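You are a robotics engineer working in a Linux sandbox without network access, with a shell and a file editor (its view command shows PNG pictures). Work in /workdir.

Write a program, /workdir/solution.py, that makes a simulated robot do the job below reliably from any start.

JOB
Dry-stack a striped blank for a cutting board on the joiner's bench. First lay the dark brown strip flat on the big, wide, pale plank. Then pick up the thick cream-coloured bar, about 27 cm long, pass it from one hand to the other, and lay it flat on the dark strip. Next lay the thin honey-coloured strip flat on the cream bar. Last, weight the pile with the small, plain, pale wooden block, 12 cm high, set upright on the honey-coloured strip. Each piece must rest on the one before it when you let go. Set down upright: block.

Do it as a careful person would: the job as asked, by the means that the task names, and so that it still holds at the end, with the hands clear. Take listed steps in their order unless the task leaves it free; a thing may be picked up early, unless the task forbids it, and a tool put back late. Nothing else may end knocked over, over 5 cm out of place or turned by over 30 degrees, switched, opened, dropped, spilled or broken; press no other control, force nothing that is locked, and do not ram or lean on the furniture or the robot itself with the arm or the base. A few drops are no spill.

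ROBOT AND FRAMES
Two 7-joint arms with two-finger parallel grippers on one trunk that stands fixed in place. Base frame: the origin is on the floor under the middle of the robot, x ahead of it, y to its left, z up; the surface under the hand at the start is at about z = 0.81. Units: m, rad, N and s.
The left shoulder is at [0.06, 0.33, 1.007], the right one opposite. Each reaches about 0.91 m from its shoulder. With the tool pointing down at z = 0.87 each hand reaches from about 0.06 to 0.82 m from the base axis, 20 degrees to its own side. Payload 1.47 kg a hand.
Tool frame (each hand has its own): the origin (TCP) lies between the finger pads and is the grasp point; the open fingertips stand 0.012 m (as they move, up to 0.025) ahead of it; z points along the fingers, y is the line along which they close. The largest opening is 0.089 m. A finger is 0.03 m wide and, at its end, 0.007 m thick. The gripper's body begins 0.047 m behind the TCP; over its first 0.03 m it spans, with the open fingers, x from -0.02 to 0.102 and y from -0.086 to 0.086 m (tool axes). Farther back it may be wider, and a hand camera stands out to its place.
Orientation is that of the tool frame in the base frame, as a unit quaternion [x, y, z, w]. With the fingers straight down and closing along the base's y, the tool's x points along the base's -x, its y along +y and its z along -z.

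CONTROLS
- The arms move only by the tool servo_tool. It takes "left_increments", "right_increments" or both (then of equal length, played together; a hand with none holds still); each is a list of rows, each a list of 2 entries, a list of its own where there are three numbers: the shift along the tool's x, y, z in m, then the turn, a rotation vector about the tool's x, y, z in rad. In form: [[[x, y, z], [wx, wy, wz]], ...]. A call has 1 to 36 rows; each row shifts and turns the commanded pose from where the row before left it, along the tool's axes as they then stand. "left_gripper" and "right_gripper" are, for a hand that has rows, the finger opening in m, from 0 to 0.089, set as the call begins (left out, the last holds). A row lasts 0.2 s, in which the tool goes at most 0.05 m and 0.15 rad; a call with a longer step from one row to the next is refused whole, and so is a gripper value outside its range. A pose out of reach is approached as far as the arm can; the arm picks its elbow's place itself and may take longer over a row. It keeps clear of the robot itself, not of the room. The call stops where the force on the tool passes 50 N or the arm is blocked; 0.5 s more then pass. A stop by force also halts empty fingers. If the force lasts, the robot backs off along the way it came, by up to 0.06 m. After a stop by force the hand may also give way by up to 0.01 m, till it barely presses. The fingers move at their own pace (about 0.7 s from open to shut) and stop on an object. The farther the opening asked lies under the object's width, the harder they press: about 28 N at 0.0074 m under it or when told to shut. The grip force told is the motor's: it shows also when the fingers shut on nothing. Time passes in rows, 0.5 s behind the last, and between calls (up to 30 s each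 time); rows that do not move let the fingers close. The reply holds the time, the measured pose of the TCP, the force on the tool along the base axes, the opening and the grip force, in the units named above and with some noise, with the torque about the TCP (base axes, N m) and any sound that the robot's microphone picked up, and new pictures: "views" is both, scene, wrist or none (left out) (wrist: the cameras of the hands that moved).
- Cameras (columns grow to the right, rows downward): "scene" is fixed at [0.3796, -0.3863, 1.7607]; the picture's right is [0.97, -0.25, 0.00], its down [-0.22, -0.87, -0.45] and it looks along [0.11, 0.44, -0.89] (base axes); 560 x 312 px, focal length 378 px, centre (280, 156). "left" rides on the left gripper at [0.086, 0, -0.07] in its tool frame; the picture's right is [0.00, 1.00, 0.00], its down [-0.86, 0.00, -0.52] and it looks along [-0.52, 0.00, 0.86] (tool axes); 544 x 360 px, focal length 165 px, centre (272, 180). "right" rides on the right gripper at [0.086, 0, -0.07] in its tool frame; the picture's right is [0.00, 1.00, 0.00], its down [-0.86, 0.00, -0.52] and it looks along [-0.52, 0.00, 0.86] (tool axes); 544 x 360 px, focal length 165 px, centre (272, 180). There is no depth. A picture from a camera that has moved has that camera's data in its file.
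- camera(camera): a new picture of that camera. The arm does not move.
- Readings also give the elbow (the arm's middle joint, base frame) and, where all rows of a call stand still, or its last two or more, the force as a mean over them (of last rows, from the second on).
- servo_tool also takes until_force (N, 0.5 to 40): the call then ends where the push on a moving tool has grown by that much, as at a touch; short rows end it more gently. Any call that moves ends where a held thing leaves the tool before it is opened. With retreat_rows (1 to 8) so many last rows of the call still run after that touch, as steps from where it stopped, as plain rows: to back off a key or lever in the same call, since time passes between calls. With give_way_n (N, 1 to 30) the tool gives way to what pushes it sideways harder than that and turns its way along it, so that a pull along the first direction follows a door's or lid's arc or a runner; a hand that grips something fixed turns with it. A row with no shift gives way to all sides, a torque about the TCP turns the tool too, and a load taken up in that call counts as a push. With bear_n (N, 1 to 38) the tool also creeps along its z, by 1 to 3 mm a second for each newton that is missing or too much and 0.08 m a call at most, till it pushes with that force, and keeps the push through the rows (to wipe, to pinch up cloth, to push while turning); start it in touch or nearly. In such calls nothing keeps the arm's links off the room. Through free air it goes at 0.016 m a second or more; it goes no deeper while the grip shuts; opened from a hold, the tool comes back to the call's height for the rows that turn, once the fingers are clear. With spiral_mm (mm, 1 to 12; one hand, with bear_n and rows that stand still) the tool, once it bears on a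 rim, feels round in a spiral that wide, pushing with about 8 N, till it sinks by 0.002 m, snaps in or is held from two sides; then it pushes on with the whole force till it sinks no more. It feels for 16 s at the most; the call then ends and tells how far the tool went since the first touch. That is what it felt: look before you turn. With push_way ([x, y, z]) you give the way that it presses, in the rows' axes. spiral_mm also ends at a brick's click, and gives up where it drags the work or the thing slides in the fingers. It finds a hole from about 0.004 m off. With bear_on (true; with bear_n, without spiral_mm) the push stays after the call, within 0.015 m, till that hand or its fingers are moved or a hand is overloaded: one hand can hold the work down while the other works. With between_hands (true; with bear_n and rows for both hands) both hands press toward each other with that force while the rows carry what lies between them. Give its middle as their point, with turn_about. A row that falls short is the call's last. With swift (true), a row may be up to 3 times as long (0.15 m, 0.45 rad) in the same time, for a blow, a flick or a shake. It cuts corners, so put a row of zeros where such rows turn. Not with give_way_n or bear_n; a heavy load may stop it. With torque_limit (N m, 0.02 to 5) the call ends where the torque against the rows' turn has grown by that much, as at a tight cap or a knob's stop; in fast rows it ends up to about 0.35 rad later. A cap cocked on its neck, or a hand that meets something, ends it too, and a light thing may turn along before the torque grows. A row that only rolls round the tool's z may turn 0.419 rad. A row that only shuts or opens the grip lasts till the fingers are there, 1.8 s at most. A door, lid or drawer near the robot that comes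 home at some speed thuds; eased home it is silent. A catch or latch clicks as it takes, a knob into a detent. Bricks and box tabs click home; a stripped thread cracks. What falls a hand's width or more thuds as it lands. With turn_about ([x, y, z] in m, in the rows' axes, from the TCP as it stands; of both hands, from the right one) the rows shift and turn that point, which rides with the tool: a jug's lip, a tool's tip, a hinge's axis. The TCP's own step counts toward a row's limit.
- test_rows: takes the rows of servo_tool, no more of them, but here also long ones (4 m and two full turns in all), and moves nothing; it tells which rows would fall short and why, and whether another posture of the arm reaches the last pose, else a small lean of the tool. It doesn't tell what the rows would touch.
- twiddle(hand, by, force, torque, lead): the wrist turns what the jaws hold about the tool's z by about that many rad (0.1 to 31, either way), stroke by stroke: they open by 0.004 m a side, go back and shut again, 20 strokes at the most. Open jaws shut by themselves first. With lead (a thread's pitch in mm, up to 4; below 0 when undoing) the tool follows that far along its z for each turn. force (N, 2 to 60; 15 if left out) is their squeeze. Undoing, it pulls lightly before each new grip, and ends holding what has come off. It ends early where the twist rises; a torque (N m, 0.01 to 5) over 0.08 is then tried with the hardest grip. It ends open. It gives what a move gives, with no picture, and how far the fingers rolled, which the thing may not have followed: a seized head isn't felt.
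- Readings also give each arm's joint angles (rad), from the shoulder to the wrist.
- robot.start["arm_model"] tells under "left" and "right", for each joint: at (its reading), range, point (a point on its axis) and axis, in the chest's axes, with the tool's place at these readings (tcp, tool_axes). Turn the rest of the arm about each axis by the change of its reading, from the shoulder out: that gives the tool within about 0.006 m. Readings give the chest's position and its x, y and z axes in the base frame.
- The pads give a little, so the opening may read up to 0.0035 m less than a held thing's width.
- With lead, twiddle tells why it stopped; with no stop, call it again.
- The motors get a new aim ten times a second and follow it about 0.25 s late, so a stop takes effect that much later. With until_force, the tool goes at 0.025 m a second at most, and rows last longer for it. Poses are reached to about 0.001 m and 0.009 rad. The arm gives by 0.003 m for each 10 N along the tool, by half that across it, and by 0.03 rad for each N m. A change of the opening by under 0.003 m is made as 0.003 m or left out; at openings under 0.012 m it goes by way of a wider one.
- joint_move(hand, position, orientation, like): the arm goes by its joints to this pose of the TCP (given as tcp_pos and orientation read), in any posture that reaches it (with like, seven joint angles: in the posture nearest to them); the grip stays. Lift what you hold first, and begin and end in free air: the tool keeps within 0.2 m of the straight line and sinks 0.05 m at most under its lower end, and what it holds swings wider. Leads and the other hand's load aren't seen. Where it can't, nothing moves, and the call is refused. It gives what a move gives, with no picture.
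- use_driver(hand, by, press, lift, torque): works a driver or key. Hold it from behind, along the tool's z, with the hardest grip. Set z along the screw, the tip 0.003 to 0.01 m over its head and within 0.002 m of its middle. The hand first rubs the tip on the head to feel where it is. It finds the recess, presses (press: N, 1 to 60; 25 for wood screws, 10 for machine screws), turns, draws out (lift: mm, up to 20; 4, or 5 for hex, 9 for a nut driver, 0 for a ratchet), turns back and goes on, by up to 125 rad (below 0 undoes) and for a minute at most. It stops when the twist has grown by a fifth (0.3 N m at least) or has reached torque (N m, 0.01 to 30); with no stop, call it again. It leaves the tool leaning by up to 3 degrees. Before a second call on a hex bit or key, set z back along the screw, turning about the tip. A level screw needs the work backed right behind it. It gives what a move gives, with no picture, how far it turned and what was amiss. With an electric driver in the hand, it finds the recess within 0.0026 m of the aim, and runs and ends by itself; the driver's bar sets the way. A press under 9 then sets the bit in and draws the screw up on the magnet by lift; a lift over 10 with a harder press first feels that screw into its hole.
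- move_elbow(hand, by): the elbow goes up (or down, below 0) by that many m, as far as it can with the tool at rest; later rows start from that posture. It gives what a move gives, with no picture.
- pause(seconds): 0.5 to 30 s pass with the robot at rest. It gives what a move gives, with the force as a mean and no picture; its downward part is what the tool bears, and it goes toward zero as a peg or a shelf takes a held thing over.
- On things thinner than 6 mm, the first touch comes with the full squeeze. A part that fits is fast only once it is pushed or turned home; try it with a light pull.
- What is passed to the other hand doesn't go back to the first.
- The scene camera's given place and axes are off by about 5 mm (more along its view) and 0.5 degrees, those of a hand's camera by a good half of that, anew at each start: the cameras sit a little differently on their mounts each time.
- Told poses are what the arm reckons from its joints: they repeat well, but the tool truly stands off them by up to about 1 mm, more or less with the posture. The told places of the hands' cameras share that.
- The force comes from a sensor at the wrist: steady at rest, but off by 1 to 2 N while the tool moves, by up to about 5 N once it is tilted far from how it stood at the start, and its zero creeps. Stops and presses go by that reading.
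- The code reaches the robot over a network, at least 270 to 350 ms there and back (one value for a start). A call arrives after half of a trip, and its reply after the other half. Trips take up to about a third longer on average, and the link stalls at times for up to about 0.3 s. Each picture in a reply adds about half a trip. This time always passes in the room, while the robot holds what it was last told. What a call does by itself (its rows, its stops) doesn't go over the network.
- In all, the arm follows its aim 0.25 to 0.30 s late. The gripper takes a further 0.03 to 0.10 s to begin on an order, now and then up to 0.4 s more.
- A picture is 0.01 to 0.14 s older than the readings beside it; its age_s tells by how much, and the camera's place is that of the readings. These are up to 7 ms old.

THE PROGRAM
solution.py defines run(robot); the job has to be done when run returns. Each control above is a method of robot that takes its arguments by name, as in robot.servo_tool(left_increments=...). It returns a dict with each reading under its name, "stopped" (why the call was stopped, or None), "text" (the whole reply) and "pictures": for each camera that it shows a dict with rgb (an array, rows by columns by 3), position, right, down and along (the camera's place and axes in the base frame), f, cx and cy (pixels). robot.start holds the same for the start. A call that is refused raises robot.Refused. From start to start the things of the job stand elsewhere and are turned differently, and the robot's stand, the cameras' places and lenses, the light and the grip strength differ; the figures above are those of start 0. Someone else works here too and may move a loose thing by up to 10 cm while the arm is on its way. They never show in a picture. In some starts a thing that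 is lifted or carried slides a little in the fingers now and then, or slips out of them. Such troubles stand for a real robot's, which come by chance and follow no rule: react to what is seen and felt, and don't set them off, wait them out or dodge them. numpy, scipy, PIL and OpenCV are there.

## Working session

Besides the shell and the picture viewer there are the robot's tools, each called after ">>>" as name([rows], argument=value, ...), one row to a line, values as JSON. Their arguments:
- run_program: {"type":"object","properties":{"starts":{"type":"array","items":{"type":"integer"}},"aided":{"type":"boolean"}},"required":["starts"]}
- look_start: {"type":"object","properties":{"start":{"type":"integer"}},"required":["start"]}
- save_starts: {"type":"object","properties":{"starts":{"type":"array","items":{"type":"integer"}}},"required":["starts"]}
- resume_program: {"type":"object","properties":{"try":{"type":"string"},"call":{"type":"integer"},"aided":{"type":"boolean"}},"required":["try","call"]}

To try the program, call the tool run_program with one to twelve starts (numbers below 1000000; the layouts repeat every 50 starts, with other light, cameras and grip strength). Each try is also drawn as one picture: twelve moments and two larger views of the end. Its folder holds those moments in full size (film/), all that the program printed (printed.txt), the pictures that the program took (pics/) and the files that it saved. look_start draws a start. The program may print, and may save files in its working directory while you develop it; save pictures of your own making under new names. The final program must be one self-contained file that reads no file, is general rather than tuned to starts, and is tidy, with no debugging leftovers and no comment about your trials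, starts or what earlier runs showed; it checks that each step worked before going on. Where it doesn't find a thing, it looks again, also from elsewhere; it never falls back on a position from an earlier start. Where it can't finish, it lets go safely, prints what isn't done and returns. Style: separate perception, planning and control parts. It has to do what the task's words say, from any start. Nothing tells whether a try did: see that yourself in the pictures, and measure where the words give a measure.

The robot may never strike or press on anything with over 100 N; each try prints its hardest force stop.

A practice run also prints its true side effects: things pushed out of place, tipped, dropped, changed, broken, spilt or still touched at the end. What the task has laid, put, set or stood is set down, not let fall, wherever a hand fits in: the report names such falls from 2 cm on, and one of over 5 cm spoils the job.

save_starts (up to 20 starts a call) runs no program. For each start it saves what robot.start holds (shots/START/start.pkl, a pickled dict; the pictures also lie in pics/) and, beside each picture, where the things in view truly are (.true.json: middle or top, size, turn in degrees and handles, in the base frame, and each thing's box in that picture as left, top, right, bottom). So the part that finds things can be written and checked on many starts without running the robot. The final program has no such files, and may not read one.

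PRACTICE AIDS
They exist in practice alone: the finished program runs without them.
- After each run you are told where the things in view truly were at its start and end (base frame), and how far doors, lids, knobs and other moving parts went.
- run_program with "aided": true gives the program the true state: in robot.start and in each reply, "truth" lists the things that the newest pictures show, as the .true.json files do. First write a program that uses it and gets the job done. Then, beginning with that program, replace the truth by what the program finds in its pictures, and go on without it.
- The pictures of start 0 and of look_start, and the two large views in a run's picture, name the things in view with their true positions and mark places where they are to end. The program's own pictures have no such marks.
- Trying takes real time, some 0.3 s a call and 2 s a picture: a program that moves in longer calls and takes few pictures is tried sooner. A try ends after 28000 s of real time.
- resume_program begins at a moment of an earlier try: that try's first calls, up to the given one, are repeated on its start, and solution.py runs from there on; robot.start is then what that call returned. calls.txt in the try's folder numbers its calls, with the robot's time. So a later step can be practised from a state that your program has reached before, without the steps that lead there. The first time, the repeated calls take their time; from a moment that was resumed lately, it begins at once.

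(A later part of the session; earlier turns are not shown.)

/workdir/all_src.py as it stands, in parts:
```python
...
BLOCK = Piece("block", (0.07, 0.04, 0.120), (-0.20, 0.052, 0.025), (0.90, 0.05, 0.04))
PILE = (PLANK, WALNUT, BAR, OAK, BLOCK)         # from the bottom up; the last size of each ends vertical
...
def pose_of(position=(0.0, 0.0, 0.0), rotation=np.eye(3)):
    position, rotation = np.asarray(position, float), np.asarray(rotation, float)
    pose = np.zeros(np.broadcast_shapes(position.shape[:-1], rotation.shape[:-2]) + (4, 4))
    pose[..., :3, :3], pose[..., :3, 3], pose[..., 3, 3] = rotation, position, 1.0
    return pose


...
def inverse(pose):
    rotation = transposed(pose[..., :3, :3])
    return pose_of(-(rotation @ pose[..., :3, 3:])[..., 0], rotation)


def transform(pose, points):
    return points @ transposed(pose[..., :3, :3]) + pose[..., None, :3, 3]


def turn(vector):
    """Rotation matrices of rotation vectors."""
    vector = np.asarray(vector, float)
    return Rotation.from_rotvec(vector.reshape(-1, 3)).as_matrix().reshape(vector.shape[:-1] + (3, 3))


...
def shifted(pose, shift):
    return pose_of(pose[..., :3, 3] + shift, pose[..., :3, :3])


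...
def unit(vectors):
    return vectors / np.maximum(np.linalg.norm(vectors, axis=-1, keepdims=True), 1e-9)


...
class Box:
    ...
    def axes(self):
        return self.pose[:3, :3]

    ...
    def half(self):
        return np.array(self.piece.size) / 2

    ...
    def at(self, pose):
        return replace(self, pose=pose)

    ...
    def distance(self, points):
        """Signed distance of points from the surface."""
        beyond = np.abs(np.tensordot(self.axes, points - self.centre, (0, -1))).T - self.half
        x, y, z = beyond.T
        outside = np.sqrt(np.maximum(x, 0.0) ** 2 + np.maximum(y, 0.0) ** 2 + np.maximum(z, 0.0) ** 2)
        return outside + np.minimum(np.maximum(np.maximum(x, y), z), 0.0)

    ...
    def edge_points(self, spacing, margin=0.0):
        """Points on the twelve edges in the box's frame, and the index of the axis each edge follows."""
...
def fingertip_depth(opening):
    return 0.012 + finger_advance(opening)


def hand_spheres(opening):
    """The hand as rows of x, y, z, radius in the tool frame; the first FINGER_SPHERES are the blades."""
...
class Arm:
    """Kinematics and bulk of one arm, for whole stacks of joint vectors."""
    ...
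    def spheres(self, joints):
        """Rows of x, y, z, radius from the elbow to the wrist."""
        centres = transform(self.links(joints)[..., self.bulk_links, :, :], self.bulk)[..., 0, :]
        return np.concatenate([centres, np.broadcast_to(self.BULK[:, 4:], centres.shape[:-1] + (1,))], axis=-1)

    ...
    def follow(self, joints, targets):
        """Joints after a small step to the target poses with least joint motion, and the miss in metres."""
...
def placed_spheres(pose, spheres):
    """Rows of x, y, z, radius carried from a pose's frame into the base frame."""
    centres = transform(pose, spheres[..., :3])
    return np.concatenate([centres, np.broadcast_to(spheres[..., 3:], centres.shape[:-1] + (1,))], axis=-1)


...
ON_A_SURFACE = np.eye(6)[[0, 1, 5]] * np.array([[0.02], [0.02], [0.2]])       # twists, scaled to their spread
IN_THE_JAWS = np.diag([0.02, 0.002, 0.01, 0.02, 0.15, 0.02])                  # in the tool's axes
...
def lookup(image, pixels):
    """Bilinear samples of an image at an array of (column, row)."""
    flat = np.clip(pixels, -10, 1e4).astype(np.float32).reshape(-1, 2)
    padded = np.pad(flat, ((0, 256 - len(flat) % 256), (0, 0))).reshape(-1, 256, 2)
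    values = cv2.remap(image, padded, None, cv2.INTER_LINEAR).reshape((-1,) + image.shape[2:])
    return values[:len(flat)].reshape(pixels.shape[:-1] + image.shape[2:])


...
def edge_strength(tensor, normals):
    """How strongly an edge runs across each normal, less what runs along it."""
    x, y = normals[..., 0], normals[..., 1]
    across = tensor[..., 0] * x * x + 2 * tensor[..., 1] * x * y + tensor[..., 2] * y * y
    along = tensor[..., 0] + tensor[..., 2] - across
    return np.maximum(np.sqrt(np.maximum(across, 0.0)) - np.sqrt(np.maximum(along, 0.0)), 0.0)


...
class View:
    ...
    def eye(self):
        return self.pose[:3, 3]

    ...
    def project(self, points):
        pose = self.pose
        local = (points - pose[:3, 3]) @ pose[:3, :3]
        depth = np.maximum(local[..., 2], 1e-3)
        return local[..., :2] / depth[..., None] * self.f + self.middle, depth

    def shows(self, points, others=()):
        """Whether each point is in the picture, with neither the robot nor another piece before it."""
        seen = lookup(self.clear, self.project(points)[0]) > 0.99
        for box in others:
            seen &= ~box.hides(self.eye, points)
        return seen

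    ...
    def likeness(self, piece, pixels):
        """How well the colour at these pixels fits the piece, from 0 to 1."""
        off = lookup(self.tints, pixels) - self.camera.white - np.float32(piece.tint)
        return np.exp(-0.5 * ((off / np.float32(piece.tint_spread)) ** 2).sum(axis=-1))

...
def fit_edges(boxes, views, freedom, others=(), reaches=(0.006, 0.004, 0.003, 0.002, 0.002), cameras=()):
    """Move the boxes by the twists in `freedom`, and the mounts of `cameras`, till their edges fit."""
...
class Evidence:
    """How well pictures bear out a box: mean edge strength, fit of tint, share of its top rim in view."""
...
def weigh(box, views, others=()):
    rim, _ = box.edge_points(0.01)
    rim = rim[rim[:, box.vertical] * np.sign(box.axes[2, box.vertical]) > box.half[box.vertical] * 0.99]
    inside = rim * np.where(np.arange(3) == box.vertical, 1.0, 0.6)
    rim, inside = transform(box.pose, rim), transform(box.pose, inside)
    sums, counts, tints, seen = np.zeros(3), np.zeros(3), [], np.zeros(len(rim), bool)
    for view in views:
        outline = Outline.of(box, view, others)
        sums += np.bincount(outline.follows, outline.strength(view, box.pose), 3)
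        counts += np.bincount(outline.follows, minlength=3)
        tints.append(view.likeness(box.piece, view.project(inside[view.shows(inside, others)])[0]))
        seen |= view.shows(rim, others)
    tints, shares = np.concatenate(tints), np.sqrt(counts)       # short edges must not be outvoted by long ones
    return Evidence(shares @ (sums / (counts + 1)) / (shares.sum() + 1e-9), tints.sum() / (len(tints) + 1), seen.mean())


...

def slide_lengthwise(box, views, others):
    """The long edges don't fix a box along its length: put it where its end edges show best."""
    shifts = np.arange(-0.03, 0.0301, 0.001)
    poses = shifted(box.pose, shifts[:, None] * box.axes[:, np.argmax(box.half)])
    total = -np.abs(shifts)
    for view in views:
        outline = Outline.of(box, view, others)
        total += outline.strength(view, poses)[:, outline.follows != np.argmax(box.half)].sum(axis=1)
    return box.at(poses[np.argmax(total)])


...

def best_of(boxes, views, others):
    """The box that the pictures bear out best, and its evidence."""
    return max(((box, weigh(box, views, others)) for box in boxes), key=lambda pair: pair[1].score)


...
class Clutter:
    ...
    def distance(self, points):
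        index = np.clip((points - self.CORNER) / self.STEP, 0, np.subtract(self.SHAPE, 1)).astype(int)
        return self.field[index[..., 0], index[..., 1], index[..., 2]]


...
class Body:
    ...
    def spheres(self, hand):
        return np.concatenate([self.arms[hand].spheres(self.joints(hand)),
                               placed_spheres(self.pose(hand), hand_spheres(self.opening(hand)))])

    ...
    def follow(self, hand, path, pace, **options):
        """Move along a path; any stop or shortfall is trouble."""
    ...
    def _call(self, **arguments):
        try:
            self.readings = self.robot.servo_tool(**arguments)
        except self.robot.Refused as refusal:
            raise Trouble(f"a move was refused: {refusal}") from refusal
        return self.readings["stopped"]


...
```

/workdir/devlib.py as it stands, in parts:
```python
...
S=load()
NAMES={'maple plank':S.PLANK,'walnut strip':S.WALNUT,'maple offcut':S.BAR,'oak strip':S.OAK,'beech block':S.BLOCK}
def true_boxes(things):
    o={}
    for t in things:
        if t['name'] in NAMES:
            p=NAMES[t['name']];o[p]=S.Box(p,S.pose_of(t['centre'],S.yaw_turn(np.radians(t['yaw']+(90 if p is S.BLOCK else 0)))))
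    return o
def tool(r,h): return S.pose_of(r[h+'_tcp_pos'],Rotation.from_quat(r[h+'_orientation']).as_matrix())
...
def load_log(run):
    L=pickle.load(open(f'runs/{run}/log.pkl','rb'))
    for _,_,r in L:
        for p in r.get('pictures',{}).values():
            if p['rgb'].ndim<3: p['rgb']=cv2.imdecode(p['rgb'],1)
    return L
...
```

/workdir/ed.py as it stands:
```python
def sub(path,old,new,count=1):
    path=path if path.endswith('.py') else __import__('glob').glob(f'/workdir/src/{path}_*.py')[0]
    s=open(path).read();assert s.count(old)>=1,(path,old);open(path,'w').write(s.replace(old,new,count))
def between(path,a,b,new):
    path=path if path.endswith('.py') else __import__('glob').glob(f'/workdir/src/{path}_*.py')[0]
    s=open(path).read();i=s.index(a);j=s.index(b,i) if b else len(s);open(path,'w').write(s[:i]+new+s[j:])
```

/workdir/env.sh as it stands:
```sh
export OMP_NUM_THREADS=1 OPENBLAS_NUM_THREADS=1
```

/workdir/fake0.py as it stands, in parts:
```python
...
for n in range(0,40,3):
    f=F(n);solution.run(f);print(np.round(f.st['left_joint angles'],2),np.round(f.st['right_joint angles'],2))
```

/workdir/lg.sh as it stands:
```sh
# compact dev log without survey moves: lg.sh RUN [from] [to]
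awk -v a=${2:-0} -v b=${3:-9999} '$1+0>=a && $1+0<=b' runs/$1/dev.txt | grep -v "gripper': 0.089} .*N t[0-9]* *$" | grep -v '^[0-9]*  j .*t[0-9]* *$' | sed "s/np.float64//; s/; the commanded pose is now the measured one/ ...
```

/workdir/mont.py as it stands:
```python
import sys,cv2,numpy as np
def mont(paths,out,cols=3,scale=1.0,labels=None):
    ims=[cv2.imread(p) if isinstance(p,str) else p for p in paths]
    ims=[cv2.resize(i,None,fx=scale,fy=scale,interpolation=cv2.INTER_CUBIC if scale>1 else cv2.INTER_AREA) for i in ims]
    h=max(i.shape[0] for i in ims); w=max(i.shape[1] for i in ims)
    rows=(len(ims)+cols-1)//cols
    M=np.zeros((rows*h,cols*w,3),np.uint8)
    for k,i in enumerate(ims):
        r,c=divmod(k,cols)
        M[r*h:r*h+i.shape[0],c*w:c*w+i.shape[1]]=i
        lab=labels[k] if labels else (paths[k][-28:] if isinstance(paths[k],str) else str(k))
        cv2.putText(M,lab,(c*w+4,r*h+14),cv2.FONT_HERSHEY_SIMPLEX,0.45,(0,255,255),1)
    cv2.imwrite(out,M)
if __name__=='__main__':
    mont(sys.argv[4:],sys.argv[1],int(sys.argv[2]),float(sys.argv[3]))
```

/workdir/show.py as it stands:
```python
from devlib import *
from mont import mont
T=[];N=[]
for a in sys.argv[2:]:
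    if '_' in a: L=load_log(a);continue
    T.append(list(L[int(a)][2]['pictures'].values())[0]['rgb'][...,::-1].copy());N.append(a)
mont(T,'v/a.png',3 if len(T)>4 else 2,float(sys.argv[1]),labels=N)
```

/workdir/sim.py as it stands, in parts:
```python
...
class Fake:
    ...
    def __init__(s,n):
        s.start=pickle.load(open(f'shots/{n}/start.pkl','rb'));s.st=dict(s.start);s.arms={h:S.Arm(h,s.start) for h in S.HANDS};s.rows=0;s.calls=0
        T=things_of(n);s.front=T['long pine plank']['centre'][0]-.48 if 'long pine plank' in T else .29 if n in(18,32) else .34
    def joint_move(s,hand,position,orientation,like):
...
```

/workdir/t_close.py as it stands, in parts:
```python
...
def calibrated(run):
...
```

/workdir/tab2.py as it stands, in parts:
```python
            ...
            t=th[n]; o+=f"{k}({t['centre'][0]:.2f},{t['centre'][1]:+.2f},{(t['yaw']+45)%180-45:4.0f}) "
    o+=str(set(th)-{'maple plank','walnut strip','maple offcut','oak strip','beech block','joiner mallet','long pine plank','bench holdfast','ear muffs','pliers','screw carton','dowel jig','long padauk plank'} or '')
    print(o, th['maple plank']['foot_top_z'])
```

View /workdir/runs/008_start14/film.png

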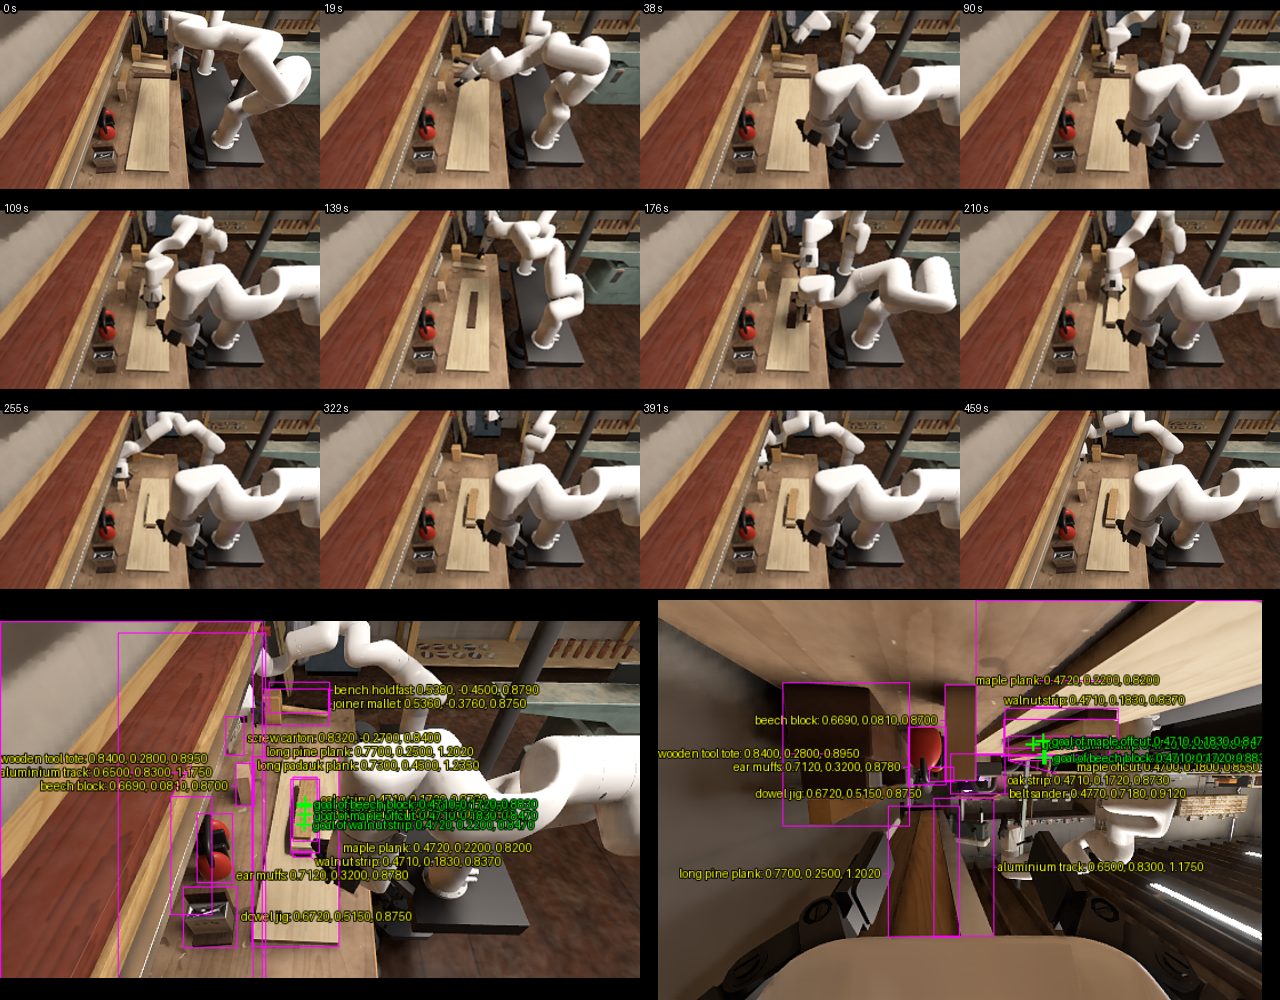

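```bash
cd /workdir && . ./env.sh && python3 - <<'EOF'
from devlib import *
np.set_printoptions(precision=3,suppress=True,linewidth=200)
L=load_log('008_start14');st=L[0][2];A=S.Arm('right',st)
T={}
for _,_,r in L:
    for t in r.get('truth') or []: T[t['name']]=t
for k in ('aluminium track','long pine plank','long padauk plank'): print(T[k])
prev=None
for i,(nm,k,r) in enumerate(L):
    if nm=='camera' : continue
    if nm=='servo_tool' and 'right_increments' in k and (i in(116,121,154,157,160,178,181) or 90<i<112):
        q=np.array(prev['right_joint angles'])[None];P=tool(prev,'right');worst=9
        for a,w in k['right_increments']:
            P=P@S.pose_of(a,S.turn(w));q,e=A.follow(q,P[None])
        qr=np.array(r['right_joint angles'])
        sp=np.concatenate([A.spheres(qr),S.placed_spheres(tool(r,'right'),S.hand_spheres(.089))])
        d=np.hypot(np.maximum(.635-sp[:,0],0),np.maximum(1.16-sp[:,2],0))-sp[:,3];j=d.argmin()
        print(i,'q',qr,'dq %.2f'%np.abs(q[0]-qr).max(),'rack %.3f s%d'%(d[j],j),sp[j],r['stopped'] and r['stopped'][:50])
    prev=r
L=load_log('008_start3');r=L[78][2];tb=true_boxes(L[76][2]['truth']);P=tool(r,'right')
pts=S.transform(tb[S.BAR].pose,tb[S.BAR].edge_points(.002)[0]);loc=S.transform(S.inverse(P),pts)
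m=(np.abs(loc[:,0])<.016)&(np.abs(loc[:,1])<.06);print(loc[m][::3],r['right_opening'],S.fingertip_depth(r['right_opening']))
print([t for t in L[76][2]['truth'] if t['name'] in('walnut strip','maple offcut')],L[78][2]['text'][-400:])
EOF
```

```text
{'name': 'aluminium track', 'centre': [0.65, 0.83, 1.175], 'size': [2.3, 0.05, 0.02], 'yaw': -90.0, 'tilt': 0, 'foot_top_z': [1.165, 1.185]}
{'name': 'long pine plank', 'centre': [0.77, 0.25, 1.202], 'size': [2.55, 0.24, 0.035], 'yaw': -90.0, 'tilt': 0, 'foot_top_z': [1.185, 1.22]}
{'name': 'long padauk plank', 'centre': [0.73, 0.45, 1.235], 'size': [2.0, 0.14, 0.03], 'yaw': -90.0, 'tilt': 0, 'foot_top_z': [1.22, 1.25]}
92 q [ 0.565 -0.325 -0.333  2.4    0.307  0.984  0.185] dq 0.03 rack 0.152 s39 [ 0.513 -0.216  1.033  0.024] None
93 q [ 0.396  0.787 -0.255  1.248  0.855  1.143  1.415] dq 0.00 rack -0.000 s9 [ 0.63  -0.173  1.112  0.048] None
95 q [ 0.403  0.794 -0.253  1.248  0.859  1.129  1.415] dq 0.01 rack 0.004 s9 [ 0.629 -0.168  1.108  0.048] None
97 q [ 0.408  0.796 -0.251  1.257  0.862  1.114  1.421] dq 0.01 rack 0.009 s9 [ 0.628 -0.166  1.104  0.048] None
98 q [ 0.433  0.88  -0.22   1.23   0.885  1.037  1.405] dq 0.01 rack 0.050 s9 [ 0.628 -0.137  1.062  0.048] None
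99 q [ 0.433  0.881 -0.22   1.229  0.883  1.037  1.407] dq 0.00 rack 0.051 s9 [ 0.628 -0.137  1.062  0.048] None
100 q [ 0.435  0.845 -0.227  1.22   0.862  1.072  1.44 ] dq 0.00 rack 0.026 s9 [ 0.627 -0.138  1.086  0.048] None
102 q [ 0.892  0.813 -0.187  1.119  0.705  0.864  2.03 ] dq 0.02 rack 0.037 s45 [0.548 0.113 1.153 0.05 ] None
105 q [ 1.005  0.616 -0.15   1.518  0.756  0.639  1.981] dq 0.01 rack 0.120 s45 [0.468 0.11  1.127 0.05 ] None
107 q [ 1.     0.637 -0.136  1.524  0.773  0.606  1.955] dq 0.01 rack 0.123 s45 [0.468 0.112 1.113 0.05 ] None
108 q [ 0.998  0.644 -0.133  1.527  0.775  0.602  1.951] dq 0.01 rack 0.125 s45 [0.468 0.112 1.107 0.05 ] stopped in row 12 (right hand): the force on the t
109 q [ 0.998  0.644 -0.133  1.527  0.775  0.602  1.953] dq 0.00 rack 0.125 s45 [0.468 0.112 1.107 0.05 ] None
110 q [ 0.991  0.489 -0.164  1.628  0.737  0.663  1.967] dq 0.00 rack 0.120 s45 [0.465 0.078 1.157 0.05 ] None
116 q [ 0.361  0.949 -0.49   1.082  1.504  1.658  1.121] dq 0.02 rack 0.012 s9 [ 0.67  -0.254  1.1    0.048] None
121 q [ 0.391  0.892 -0.503  1.187  1.51   1.625  1.096] dq 0.02 rack 0.011 s9 [ 0.659 -0.256  1.101  0.048] None
154 q [ 0.365  0.948 -0.489  1.082  1.499  1.66   1.115] dq 0.03 rack 0.012 s9 [ 0.67  -0.251  1.1    0.048] None
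157 q [ 0.239  0.96  -0.482  0.99   1.466  1.768  1.148] dq 0.02 rack -0.010 s9 [ 0.68  -0.314  1.122  0.048] None
160 q [ 0.454  0.909 -0.478  1.08   1.518  1.592  1.19 ] dq 1.25 rack -0.011 s9 [ 0.656 -0.196  1.123  0.048] stopped in row 7 (right hand): the arm was blocked
178 q [ 0.374  0.908 -0.464  1.145  1.484  1.609  1.108] dq 0.05 rack 0.012 s9 [ 0.663 -0.248  1.1    0.048] None
181 q [ 0.272  0.915 -0.499  1.077  1.468  1.735  1.131] dq 0.01 rack -0.010 s9 [ 0.671 -0.311  1.122  0.048] None
[[ 0.016  0.046  0.037]
 [ 0.01   0.046  0.036]
 [ 0.004  0.047  0.035]
 [-0.002  0.048  0.033]
 [-0.008  0.048  0.032]
 [-0.013  0.049  0.031]
 [ 0.013  0.046  0.014]
 [ 0.007  0.047  0.013]
 [ 0.001  0.048  0.012]
 [-0.005  0.049  0.01 ]
 [-0.011  0.049  0.009]] 0.0689 0.01875753787877316
[{'name': 'walnut strip', 'centre': [0.429, -0.109, 0.817], 'size': [0.28, 0.05, 0.014], 'yaw': -4.0, 'tilt': 0, 'foot_top_z': [0.81, 0.824]}, {'name': 'maple offcut', 'centre': [0.44, -0.183, 0.821], 'size': [0.27, 0.06, 0.022], 'yaw': -177.0, 'tilt': 0, 'foot_top_z': [0.81, 0.832]}] , 2.573, -0.229, 0.483, 0.869]
right_elbow: [0.082, -0.3049, 1.303]
right joints allow a turn about the tool's z of: [2.269, -3.84]
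chest position: [-0.0002, -0.0001, 1.007]
chest axes: [[1.0, 0.0, 0.0], [0.0, 1.0, 0.0], [0.0, 0.0, 1.0]]
stopped in row 15 (right hand): the force on the tool changed by as much as was asked; the commanded pose now lies on the row's line, as far along as the tool got
```

```bash
cd /workdir && . ./env.sh && python3 show.py 1.2 008_start3 74 76 008_start14 117 119
```

```text
(no output)
```

View /workdir/v/a.png

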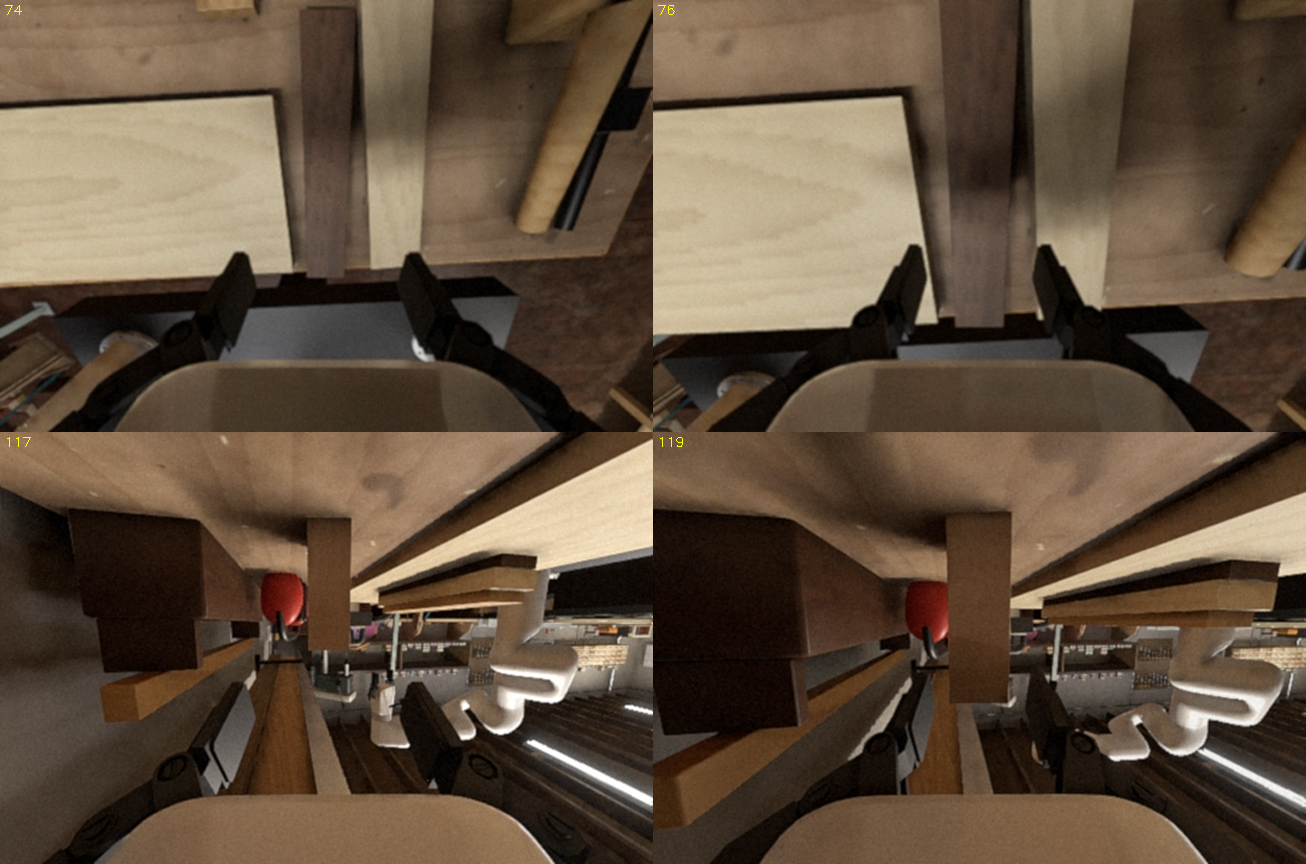

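```bash
cd /workdir && sh lg.sh 008_start22 28 | grep -v 'relocate.*12v\| \. ' | cut -c1-150; sh lg.sh 008_start14 60 110 | grep 'check_grip\|plan_p' | cut -c1-150
```

```text
28 find_pieces err(0.2 -0.4 0.0 | 0.5) e0.60 t0.96 s0.99 =0.60; err(-0.6 0.3 0.0 | 0.0) tilt 0.0/0 e0.50 t0.80 s1.00 =0.50; err(-0.4 -0.1 0.0 | 0.4) t
28 bench_front 0.288 [0.1s]
28 plan_pick dark strip left 1.4 w50+34 off+0 lean12 camU [4.5s]
28 plan_pick dark strip right 1.1 w50+34 off+0 lean0 cam- [1.5s]
30 relocate dark strip 1v moved 17.4 err(-17.9 0.3 0.0 | 0.0) e0.46 t0.75 s1.00 =0.46 [0.3s]
30 ## Setback: the dark strip is not where it was.
64 plan_pick dark strip left 1.4 w50+34 off+0 lean12 camU [3.8s]
64 plan_pick dark strip right 1.1 w50+34 off+0 lean0 cam- [1.3s]
66 relocate dark strip 1v moved 0.5 err(-0.2 0.5 0.0 | 0.0) e0.54 t0.80 s1.00 =0.54 [0.5s]
68 nudged dark strip moved 0.3 err(-0.2 0.2 0.0 | 0.1) e0.49 t0.59 s0.84 =0.43 [0.0s]
70 TRUTH dark strip [0.463, -0.21, 0.817] 0.0 -> [0.552, -0.218, 0.817] 0.0 0
71 TRUTH dark strip [0.552, -0.218, 0.817] 0.0 -> [0.552, -0.211, 0.817] 0.0 0
73 check_grip right err(-89.5 0.2 0.5 | -0.1) tilt 0.4/0 e0.39 t0.27 s0.46 =0.21 [0.0s]
73 plan_put 0.5 [0.2s]
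76 check_grip right err(-1.2 -88.9 5.5 | 0.2) tilt 3.4/4 e0.44 t0.48 s0.43 =0.32 [0.0s]
76 relocate plank 2v moved 1.3 err(0.4 0.7 0.0 | 0.6) e0.71 t0.67 s0.48 =0.67 [1.3s]
78 check_grip right err(-0.9 -89.1 0.7 | -0.3) tilt 0.3/1 e0.48 t0.47 s0.43 =0.35 [0.0s]
87 relocate plank 3v moved 1.3 err(-0.7 0.2 0.0 | 0.4) e0.62 t0.89 s0.80 =0.62 [1.8s]
87 relocate dark strip 3v moved 89.0 err(-0.7 0.0 0.0 | -0.2) e0.60 t0.94 s0.96 =0.60 [0.5s]
87 ## The dark strip is laid.
87 plan_pick cream bar left 3.6 w60+29 off-65 lean34 camU [1.4s]
87 plan_pick cream bar right 1.9 w60+29 off-35 lean24 camU [1.5s]
89 relocate cream bar 1v moved 0.5 err(-0.5 -0.0 0.0 | 0.2) e0.65 t0.88 s1.00 =0.65 [0.5s]
91 nudged cream bar moved 0.3 err(-0.4 0.2 0.0 | 0.3) e0.63 t0.79 s1.00 =0.63 [0.0s]
96 check_grip right err(-0.7 0.1 1.2 | 0.2) tilt 0.2/0 e0.45 t0.68 s0.80 =0.44 [0.0s]
96 plan_put 0.7 [0.1s]
100 check_grip right err(-0.2 -1.3 7.1 | -0.2) tilt 0.7/3 e0.38 t0.53 s0.65 =0.31 [0.0s]
100 plan_pick cream bar left 1.2 w60+29 off+20 lean53 camT [0.7s]
103 check_grip right err(-1.0 -0.8 6.9 | -0.2) tilt 1.4/3 e0.45 t0.62 s0.66 =0.42 [0.0s]
106 check_grip right err(-1.2 15.1 5.6 | 0.2) tilt 1.8/3 e0.29 t0.60 s0.82 =0.26 [0.0s]
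113 plan_put 0.2 [0.1s]
116 check_grip left err(-0.2 16.4 3.4 | -0.9) tilt 0.1/2 e0.47 t0.72 s0.47 =0.45 [0.0s]
116 relocate plank 2v moved 0.7 err(-1.1 0.7 0.0 | 0.3) e0.62 t0.93 s0.48 =0.61 [1.3s]
116 relocate dark strip 2v moved 2.1 err(-2.1 1.6 0.0 | -0.0) e0.48 t0.66 s0.47 =0.45 [0.4s]
118 check_grip left err(-0.4 17.6 1.8 | 0.1) tilt 0.3/2 e0.30 t0.80 s0.46 =0.29 [0.0s]
127 relocate plank 3v moved 0.3 err(-0.9 0.6 0.0 | 0.4) e0.67 t0.88 s0.97 =0.67 [1.8s]
127 relocate cream bar 3v moved 16.8 err(0.5 0.8 0.0 | -0.5) e0.46 t0.91 s1.00 =0.46 [0.6s]
127 ## The cream bar is laid.
127 plan_pick honey strip left 2.9 w50+34 off-50 lean34 camT [0.9s]
127 plan_pick honey strip right 1.6 w50+34 off+0 lean52 camT [1.1s]
129 relocate honey strip 1v moved 1.4 err(-0.3 -0.7 0.0 | -0.1) e0.62 t0.80 s1.00 =0.62 [0.3s]
131 nudged honey strip moved 0.4 err(0.1 -0.6 0.0 | 0.1) e0.60 t0.75 s0.79 =0.60 [0.0s]
136 check_grip right err(-0.1 -0.5 1.6 | -0.1) tilt 0.7/0 e0.56 t0.61 s0.39 =0.46 [0.0s]
136 plan_put 0.5 [0.1s]
139 check_grip right err(-1.3 0.7 4.1 | -0.5) tilt 1.5/1 e0.52 t0.60 s0.39 =0.42 [0.0s]
139 relocate plank 2v moved 2.7 err(-3.5 0.5 0.0 | -0.0) e0.67 t0.83 s0.41 =0.61 [1.3s]
139 relocate cream bar 2v moved 1.4 err(-0.8 0.8 0.0 | -0.7) e0.47 t0.80 s0.45 =0.45 [0.4s]
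141 check_grip right err(-0.2 0.2 2.5 | -0.4) tilt 0.5/2 e0.69 t0.56 s0.39 =0.53 [0.0s]
150 relocate plank 3v moved 3.2 err(-0.6 0.4 0.0 | 0.5) e0.66 t0.85 s0.60 =0.66 [1.9s]
150 relocate honey strip 3v moved 0.8 err(0.4 -0.8 0.0 | 0.4) e0.58 t0.75 s1.00 =0.58 [0.5s]
150 ## The honey strip is laid.
150 plan_pick block left 8.3 w40+19 off+13 lean54 camT [0.5s]
150 plan_pick block right 25.0 None [0.1s]
152 relocate block 1v moved 0.8 err(-0.6 0.6 0.0 | -0.2) e0.48 t0.93 s1.00 =0.48 [0.3s]
154 nudged block moved 0.6 err(-0.7 -0.1 0.0 | -0.1) e0.54 t0.92 s1.00 =0.54 [0.0s]
159 check_grip left err(0.1 -1.3 -1.7 | -0.1) tilt 1.2/0 e0.63 t0.91 s0.53 =0.63 [0.0s]
159 plan_put 1.0 [0.1s]
162 check_grip left err(-1.2 -2.1 -0.1 | -0.3) tilt 0.2/1 e0.54 t0.78 s0.53 =0.54 [0.0s]
162 relocate plank 2v moved 0.5 err(-0.7 0.4 0.0 | 0.4) e0.63 t0.91 s0.50 =0.63 [1.4s]
162 relocate honey strip 2v moved 5.6 err(5.3 0.9 0.0 | -1.6) e0.56 t0.88 s0.36 =0.48 [0.5s]
164 check_grip left err(-0.9 -1.8 -1.4 | -0.2) tilt 0.1/1 e0.37 t0.86 s0.53 =0.37 [0.0s]
173 relocate plank 3v moved 0.3 err(-0.9 0.4 0.0 | 0.3) e0.64 t0.88 s0.92 =0.64 [1.7s]
173 relocate block 3v moved 3.3 err(-0.4 0.1 0.0 | -0.5) e0.51 t0.88 s1.00 =0.51 [0.4s]
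173 ## The block is laid.
173 cpu 79
60 check_grip left err(2.5 -2.1 0.9 | 0.0) tilt 0.7/0 e0.31 t0.29 s0.78 =0.18 [0.0s]
60 plan_put 1.5 [0.0s]
64 check_grip left err(-2.0 -2.2 2.2 | -0.0) tilt 0.5/1 e0.47 t0.68 s0.80 =0.46 [0.0s]
64 plan_pick cream bar right 1.4 w60+29 off-35 lean24 camU [1.2s]
67 check_grip left err(-0.7 -1.0 2.6 | 0.3) tilt 0.9/1 e0.53 t0.68 s0.76 =0.52 [0.0s]
70 check_grip left err(-0.5 -0.5 2.0 | 0.2) tilt 1.6/1 e0.51 t0.67 s0.80 =0.49 [0.0s]
77 plan_put 0.2 [0.1s]
80 check_grip right err(0.2 0.6 -0.4 | 0.4) tilt 0.9/2 e0.60 t0.66 s0.81 =0.58 [0.0s]
82 check_grip right err(-0.8 0.2 -1.0 | -0.3) tilt 0.2/1 e0.46 t0.64 s0.80 =0.43 [0.0s]
91 plan_pick honey strip left 21.0 w50+34 off+0 lean34 camT [1.1s]
91 plan_pick honey strip right 7.3 w50+34 off+85 lean34 camU [3.4s]
101 check_grip right err(-1.4 4.4 -1.1 | -0.2) tilt 0.5/0 e0.43 t0.36 s0.27 =0.22 [0.0s]
101 plan_put 1.3 [0.4s]
104 check_grip right err(-0.1 7.2 -1.1 | -0.5) tilt 0.2/0 e0.37 t0.43 s0.33 =0.23 [0.0s]
106 check_grip right err(0.1 6.2 -0.2 | -0.4) tilt 0.2/1 e0.38 t0.43 s0.27 =0.21 [0.0s]
```

```bash
cd /workdir && . ./env.sh && python3 - <<'EOF'
from ed import *
between('20','def slide_lengthwise(','def best_of(','''def slide_lengthwise(box, views, others, reach):
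    """Long edges don't fix a strip along its length: put it where its sides and tint stop and its ends show."""
    step = 0.002
    length, most = round(box.piece.size[0] / step), round(reach / step)
    along = step * (np.arange(length + 2 * most + 1) - length / 2 - most)
    across = box.half[1] * np.array([-1.0, -0.6, -0.2, 0.2, 0.6, 1.0])
    face = np.stack(np.broadcast_arrays(along[:, None], across, box.half[2] * np.sign(box.axes[2, 2])), axis=-1)
    points = transform(box.pose, face)
    sums, looks = np.zeros((2, 3, len(along)))
    for view in views:
        pixels, seen = view.project(points)[0], view.shows(points, others)
        ways = (unit(view.project(points + 0.001 * axis)[0] - pixels) for axis in box.axes.T[:2])
        sides, ends = (edge_strength(lookup(view.edges, pixels), way[..., ::-1] * (1, -1)) for way in ways)
        for k, (cue, columns) in enumerate([(sides, [0, -1]), (view.likeness(box.piece, pixels), slice(1, -1)),
                                            (ends, slice(1, -1))]):
            sums[k] += (cue * seen)[:, columns].mean(axis=1)
            looks[k] += seen[:, columns].mean(axis=1)
    usual = sums[:2, most:-most].sum(axis=1) / (looks[:2, most:-most].sum(axis=1) + 1e-9)
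    presence = np.cumsum((SIDEW, TINTW) @ (sums[:2] - CUT * usual[:, None] * looks[:2]))
    shifts = step * np.arange(-most, most + 1)
    merit = presence[length:] - presence[:-length] + ENDW * (sums[2, length:] + sums[2, :-length]) - PRIOR * np.sqrt(np.abs(shifts))
    return box.at(shifted(box.pose, shifts[merit.argmax()] * box.axes[:, 0]))
SIDEW,TINTW,CUT,ENDW,PRIOR=1.0,1.0,0.6,6.0,8.0


def refine(box, views, others, freedom=ON_A_SURFACE, reach=0.03):
    box, = fit_edges([box], views, freedom, others, reaches=(0.006, 0.004, 0.003))
    if box.piece is not BLOCK:
        box = slide_lengthwise(box, views, others, reach)
    return fit_edges([box], views, freedom, others, reaches=(0.003, 0.002, 0.002))[0]


''')
sub('20','''        tints.append(view.likeness(box.piece, view.project(inside[view.shows(inside, others)])[0]))
''','''        from_above = unit(view.eye - inside)[:, 2] > 0.1
        tints.append(view.likeness(box.piece, view.project(inside[view.shows(inside, others) & from_above])[0]))
''')
sub('20','''    return Evidence(shares @ (sums / (counts + 1)) / (shares.sum() + 1e-9), tints.sum() / (len(tints) + 1), seen.mean())''',
'''    edges = shares @ (sums / (counts + 1)) / (shares.sum() + 1e-9)
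    return Evidence(edges, (tints.sum() + 0.5) / (len(tints) + 1), seen.mean())''')
EOF
cat > cases.py <<'EOF'
"""Close-up cases from aided logs: (run, index, piece, held hand or None, views, truth boxes)."""
from t_close import *
import re
def cases(runs):
    for run in runs:
        L,V,cams=calibrated(run)
        for line in open(f'runs/{run}/dev.txt'):
            m=re.match(r'(\d+) (check_grip (left|right)|relocate (dark strip|cream bar|honey strip|block) [123]v)',line)
            if not m: continue
            i=int(m[1]);idx=[i]
            if i not in V: continue
            while idx[0]-1 in V and len(idx)<2: idx.insert(0,idx[0]-1)
            vs=[V[k]() for k in idx];T={}
            for k in range(i+1):
                for t in L[k][2].get('truth') or []: T[t['name']]=t
            tb=true_boxes(T.values());h=m[3]
            if h: piece=min(S.PILE[1:],key=lambda p:tb[p].distance(tool(vs[-1].state,h)[None,:3,3])[0])
            else: piece=[p for p in S.PILE if p.name==m[4]][0]
            tilt=[t.get('tilt') for n,t in T.items() if NAMES.get(n) is piece][0]
            yield run[4:],i,piece,h,vs,tb,tilt
EOF
cat > t_slide.py <<'EOF'
from cases import *
import itertools
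C=[];last=None
for run,i,piece,h,vs,tb,tilt in cases(['006_start16','008_start3','008_start9','008_start14','008_start22']):
    if piece is S.BLOCK or tilt>2 or (run=='start16' and i<190 and i>70): continue
    C.append((run,i,piece,h,vs,tb))
print(len(C))
def trial(show):
    bad=0;n=0;E=[]
    for run,i,piece,h,vs,tb in C:
        b=tb[piece];oth=[x for x in tb.values() if x is not b];o=[]
        fr=S.IN_THE_JAWS@np.kron(np.eye(2),tool(vs[-1].state,h)[:3,:3].T) if h else S.ON_A_SURFACE
        for d in (0,.016,-.016,.08,-.08) if h else (0,.016,-.016):
            r=S.refine(b.at(S.shifted(b.pose,d*b.axes[:,0])),vs,oth,fr,.11 if h else .03);o.append((r.centre-b.centre)@b.axes[:,0]*1e3)
        o=np.array(o);bad+=(np.abs(o)>8).sum();n+=len(o);E.append(abs(o[0]))
        if show and np.abs(o).max()>8: print(run,i,piece.name,h,len(vs),o.round())
    return bad,n,(np.array(E)>8).sum(),np.median(E).round(1)
print(trial(True))
for p in [(1,.5,.6,6,8),(1,1,.6,3,8),(1,1,.6,10,8),(1,1,.5,6,8),(1,1,.6,6,3),(.5,1,.6,6,8)]:
    S.SIDEW,S.TINTW,S.CUT,S.ENDW,S.PRIOR=p;print(p,trial(False))
EOF
time python3 t_slide.py
```

```text
79
start16 32 dark strip None 1 [  0.  17. -16.]
start16 194 dark strip None 1 [-7. -7. -8.]
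start16 196 dark strip None 1 [  0.  17. -16.]
start16 199 dark strip right 1 [ -0.  16. -16.  14. -40.]
start16 202 dark strip right 2 [  0.  12. -16.  20. -40.]
start16 204 dark strip right 1 [ -0.   5. -16.   9. -41.]
start16 241 cream bar left 2 [  2.   2. -30.   2. -29.]
start16 243 cream bar left 1 [-92. -92. -92. -32. -91.]
start16 251 cream bar None 2 [29. 47.  7.]
start16 260 honey strip right 1 [ -1.  -1.  -1. 111.  -1.]
start16 263 cream bar None 2 [22. 46.  8.]
start16 273 honey strip None 2 [ 31.  37. -16.]
start3 37 dark strip right 1 [  0.  16. -16.  27. -34.]
start3 121 dark strip right 1 [  -1.   15. -115.   35. -115.]
start9 37 dark strip right 1 [ -0.  16. -16.  44. -30.]
start9 40 dark strip right 2 [  0.  16. -16.  36. -30.]
start9 42 dark strip right 1 [  0.  16. -16.  40. -31.]
start9 60 cream bar left 1 [  0.   0.   0.  -0. -26.]
start14 37 dark strip right 1 [ -0.  16. -16.  32. -35.]
start14 40 dark strip right 2 [  0.  16. -16.  19. -33.]
start14 42 dark strip right 1 [  0.  16. -16.  36. -33.]
start14 64 cream bar left 2 [-5. -5. -5. -5. -8.]
start14 70 cream bar left 2 [ -0.  -0. -11.  -1.  -5.]
start14 101 honey strip right 1 [-5. -4.  5. -9. -7.]
start14 104 honey strip right 2 [  2. -12. -13.  -7.  -7.]
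start14 104 cream bar None 2 [-2. 46. -2.]
start14 106 honey strip right 1 [-23.  -7.  -5.  83. -24.]
start14 115 honey strip None 2 [ -6.  -5. -29.]
start22 73 dark strip right 1 [ -3.  -3.  -3.  -3. -37.]
start22 78 dark strip right 1 [-1. -1. -1. 62. -1.]
start22 116 cream bar left 2 [ -2.  -0.  -1.  -0. -80.]
start22 118 cream bar left 1 [-90. -90. -90. -30. -90.]
(np.int64(83), 307, np.int64(6), np.float64(0.8))
(1, 0.5, 0.6, 6, 8) (np.int64(81), 307, np.int64(6), np.float64(0.8))
(1, 1, 0.6, 3, 8) (np.int64(83), 307, np.int64(6), np.float64(0.8))
(1, 1, 0.6, 10, 8) (np.int64(89), 307, np.int64(7), np.float64(0.9))
(1, 1, 0.5, 6, 8) (np.int64(88), 307, np.int64(7), np.float64(0.9))
(1, 1, 0.6, 6, 3) (np.int64(85), 307, np.int64(8), np.float64(0.9))
(0.5, 1, 0.6, 6, 8) (np.int64(92), 307, np.int64(9), np.float64(0.9))
real	2m41.837s
user	2m31.511s
sys	0m10.209s
```

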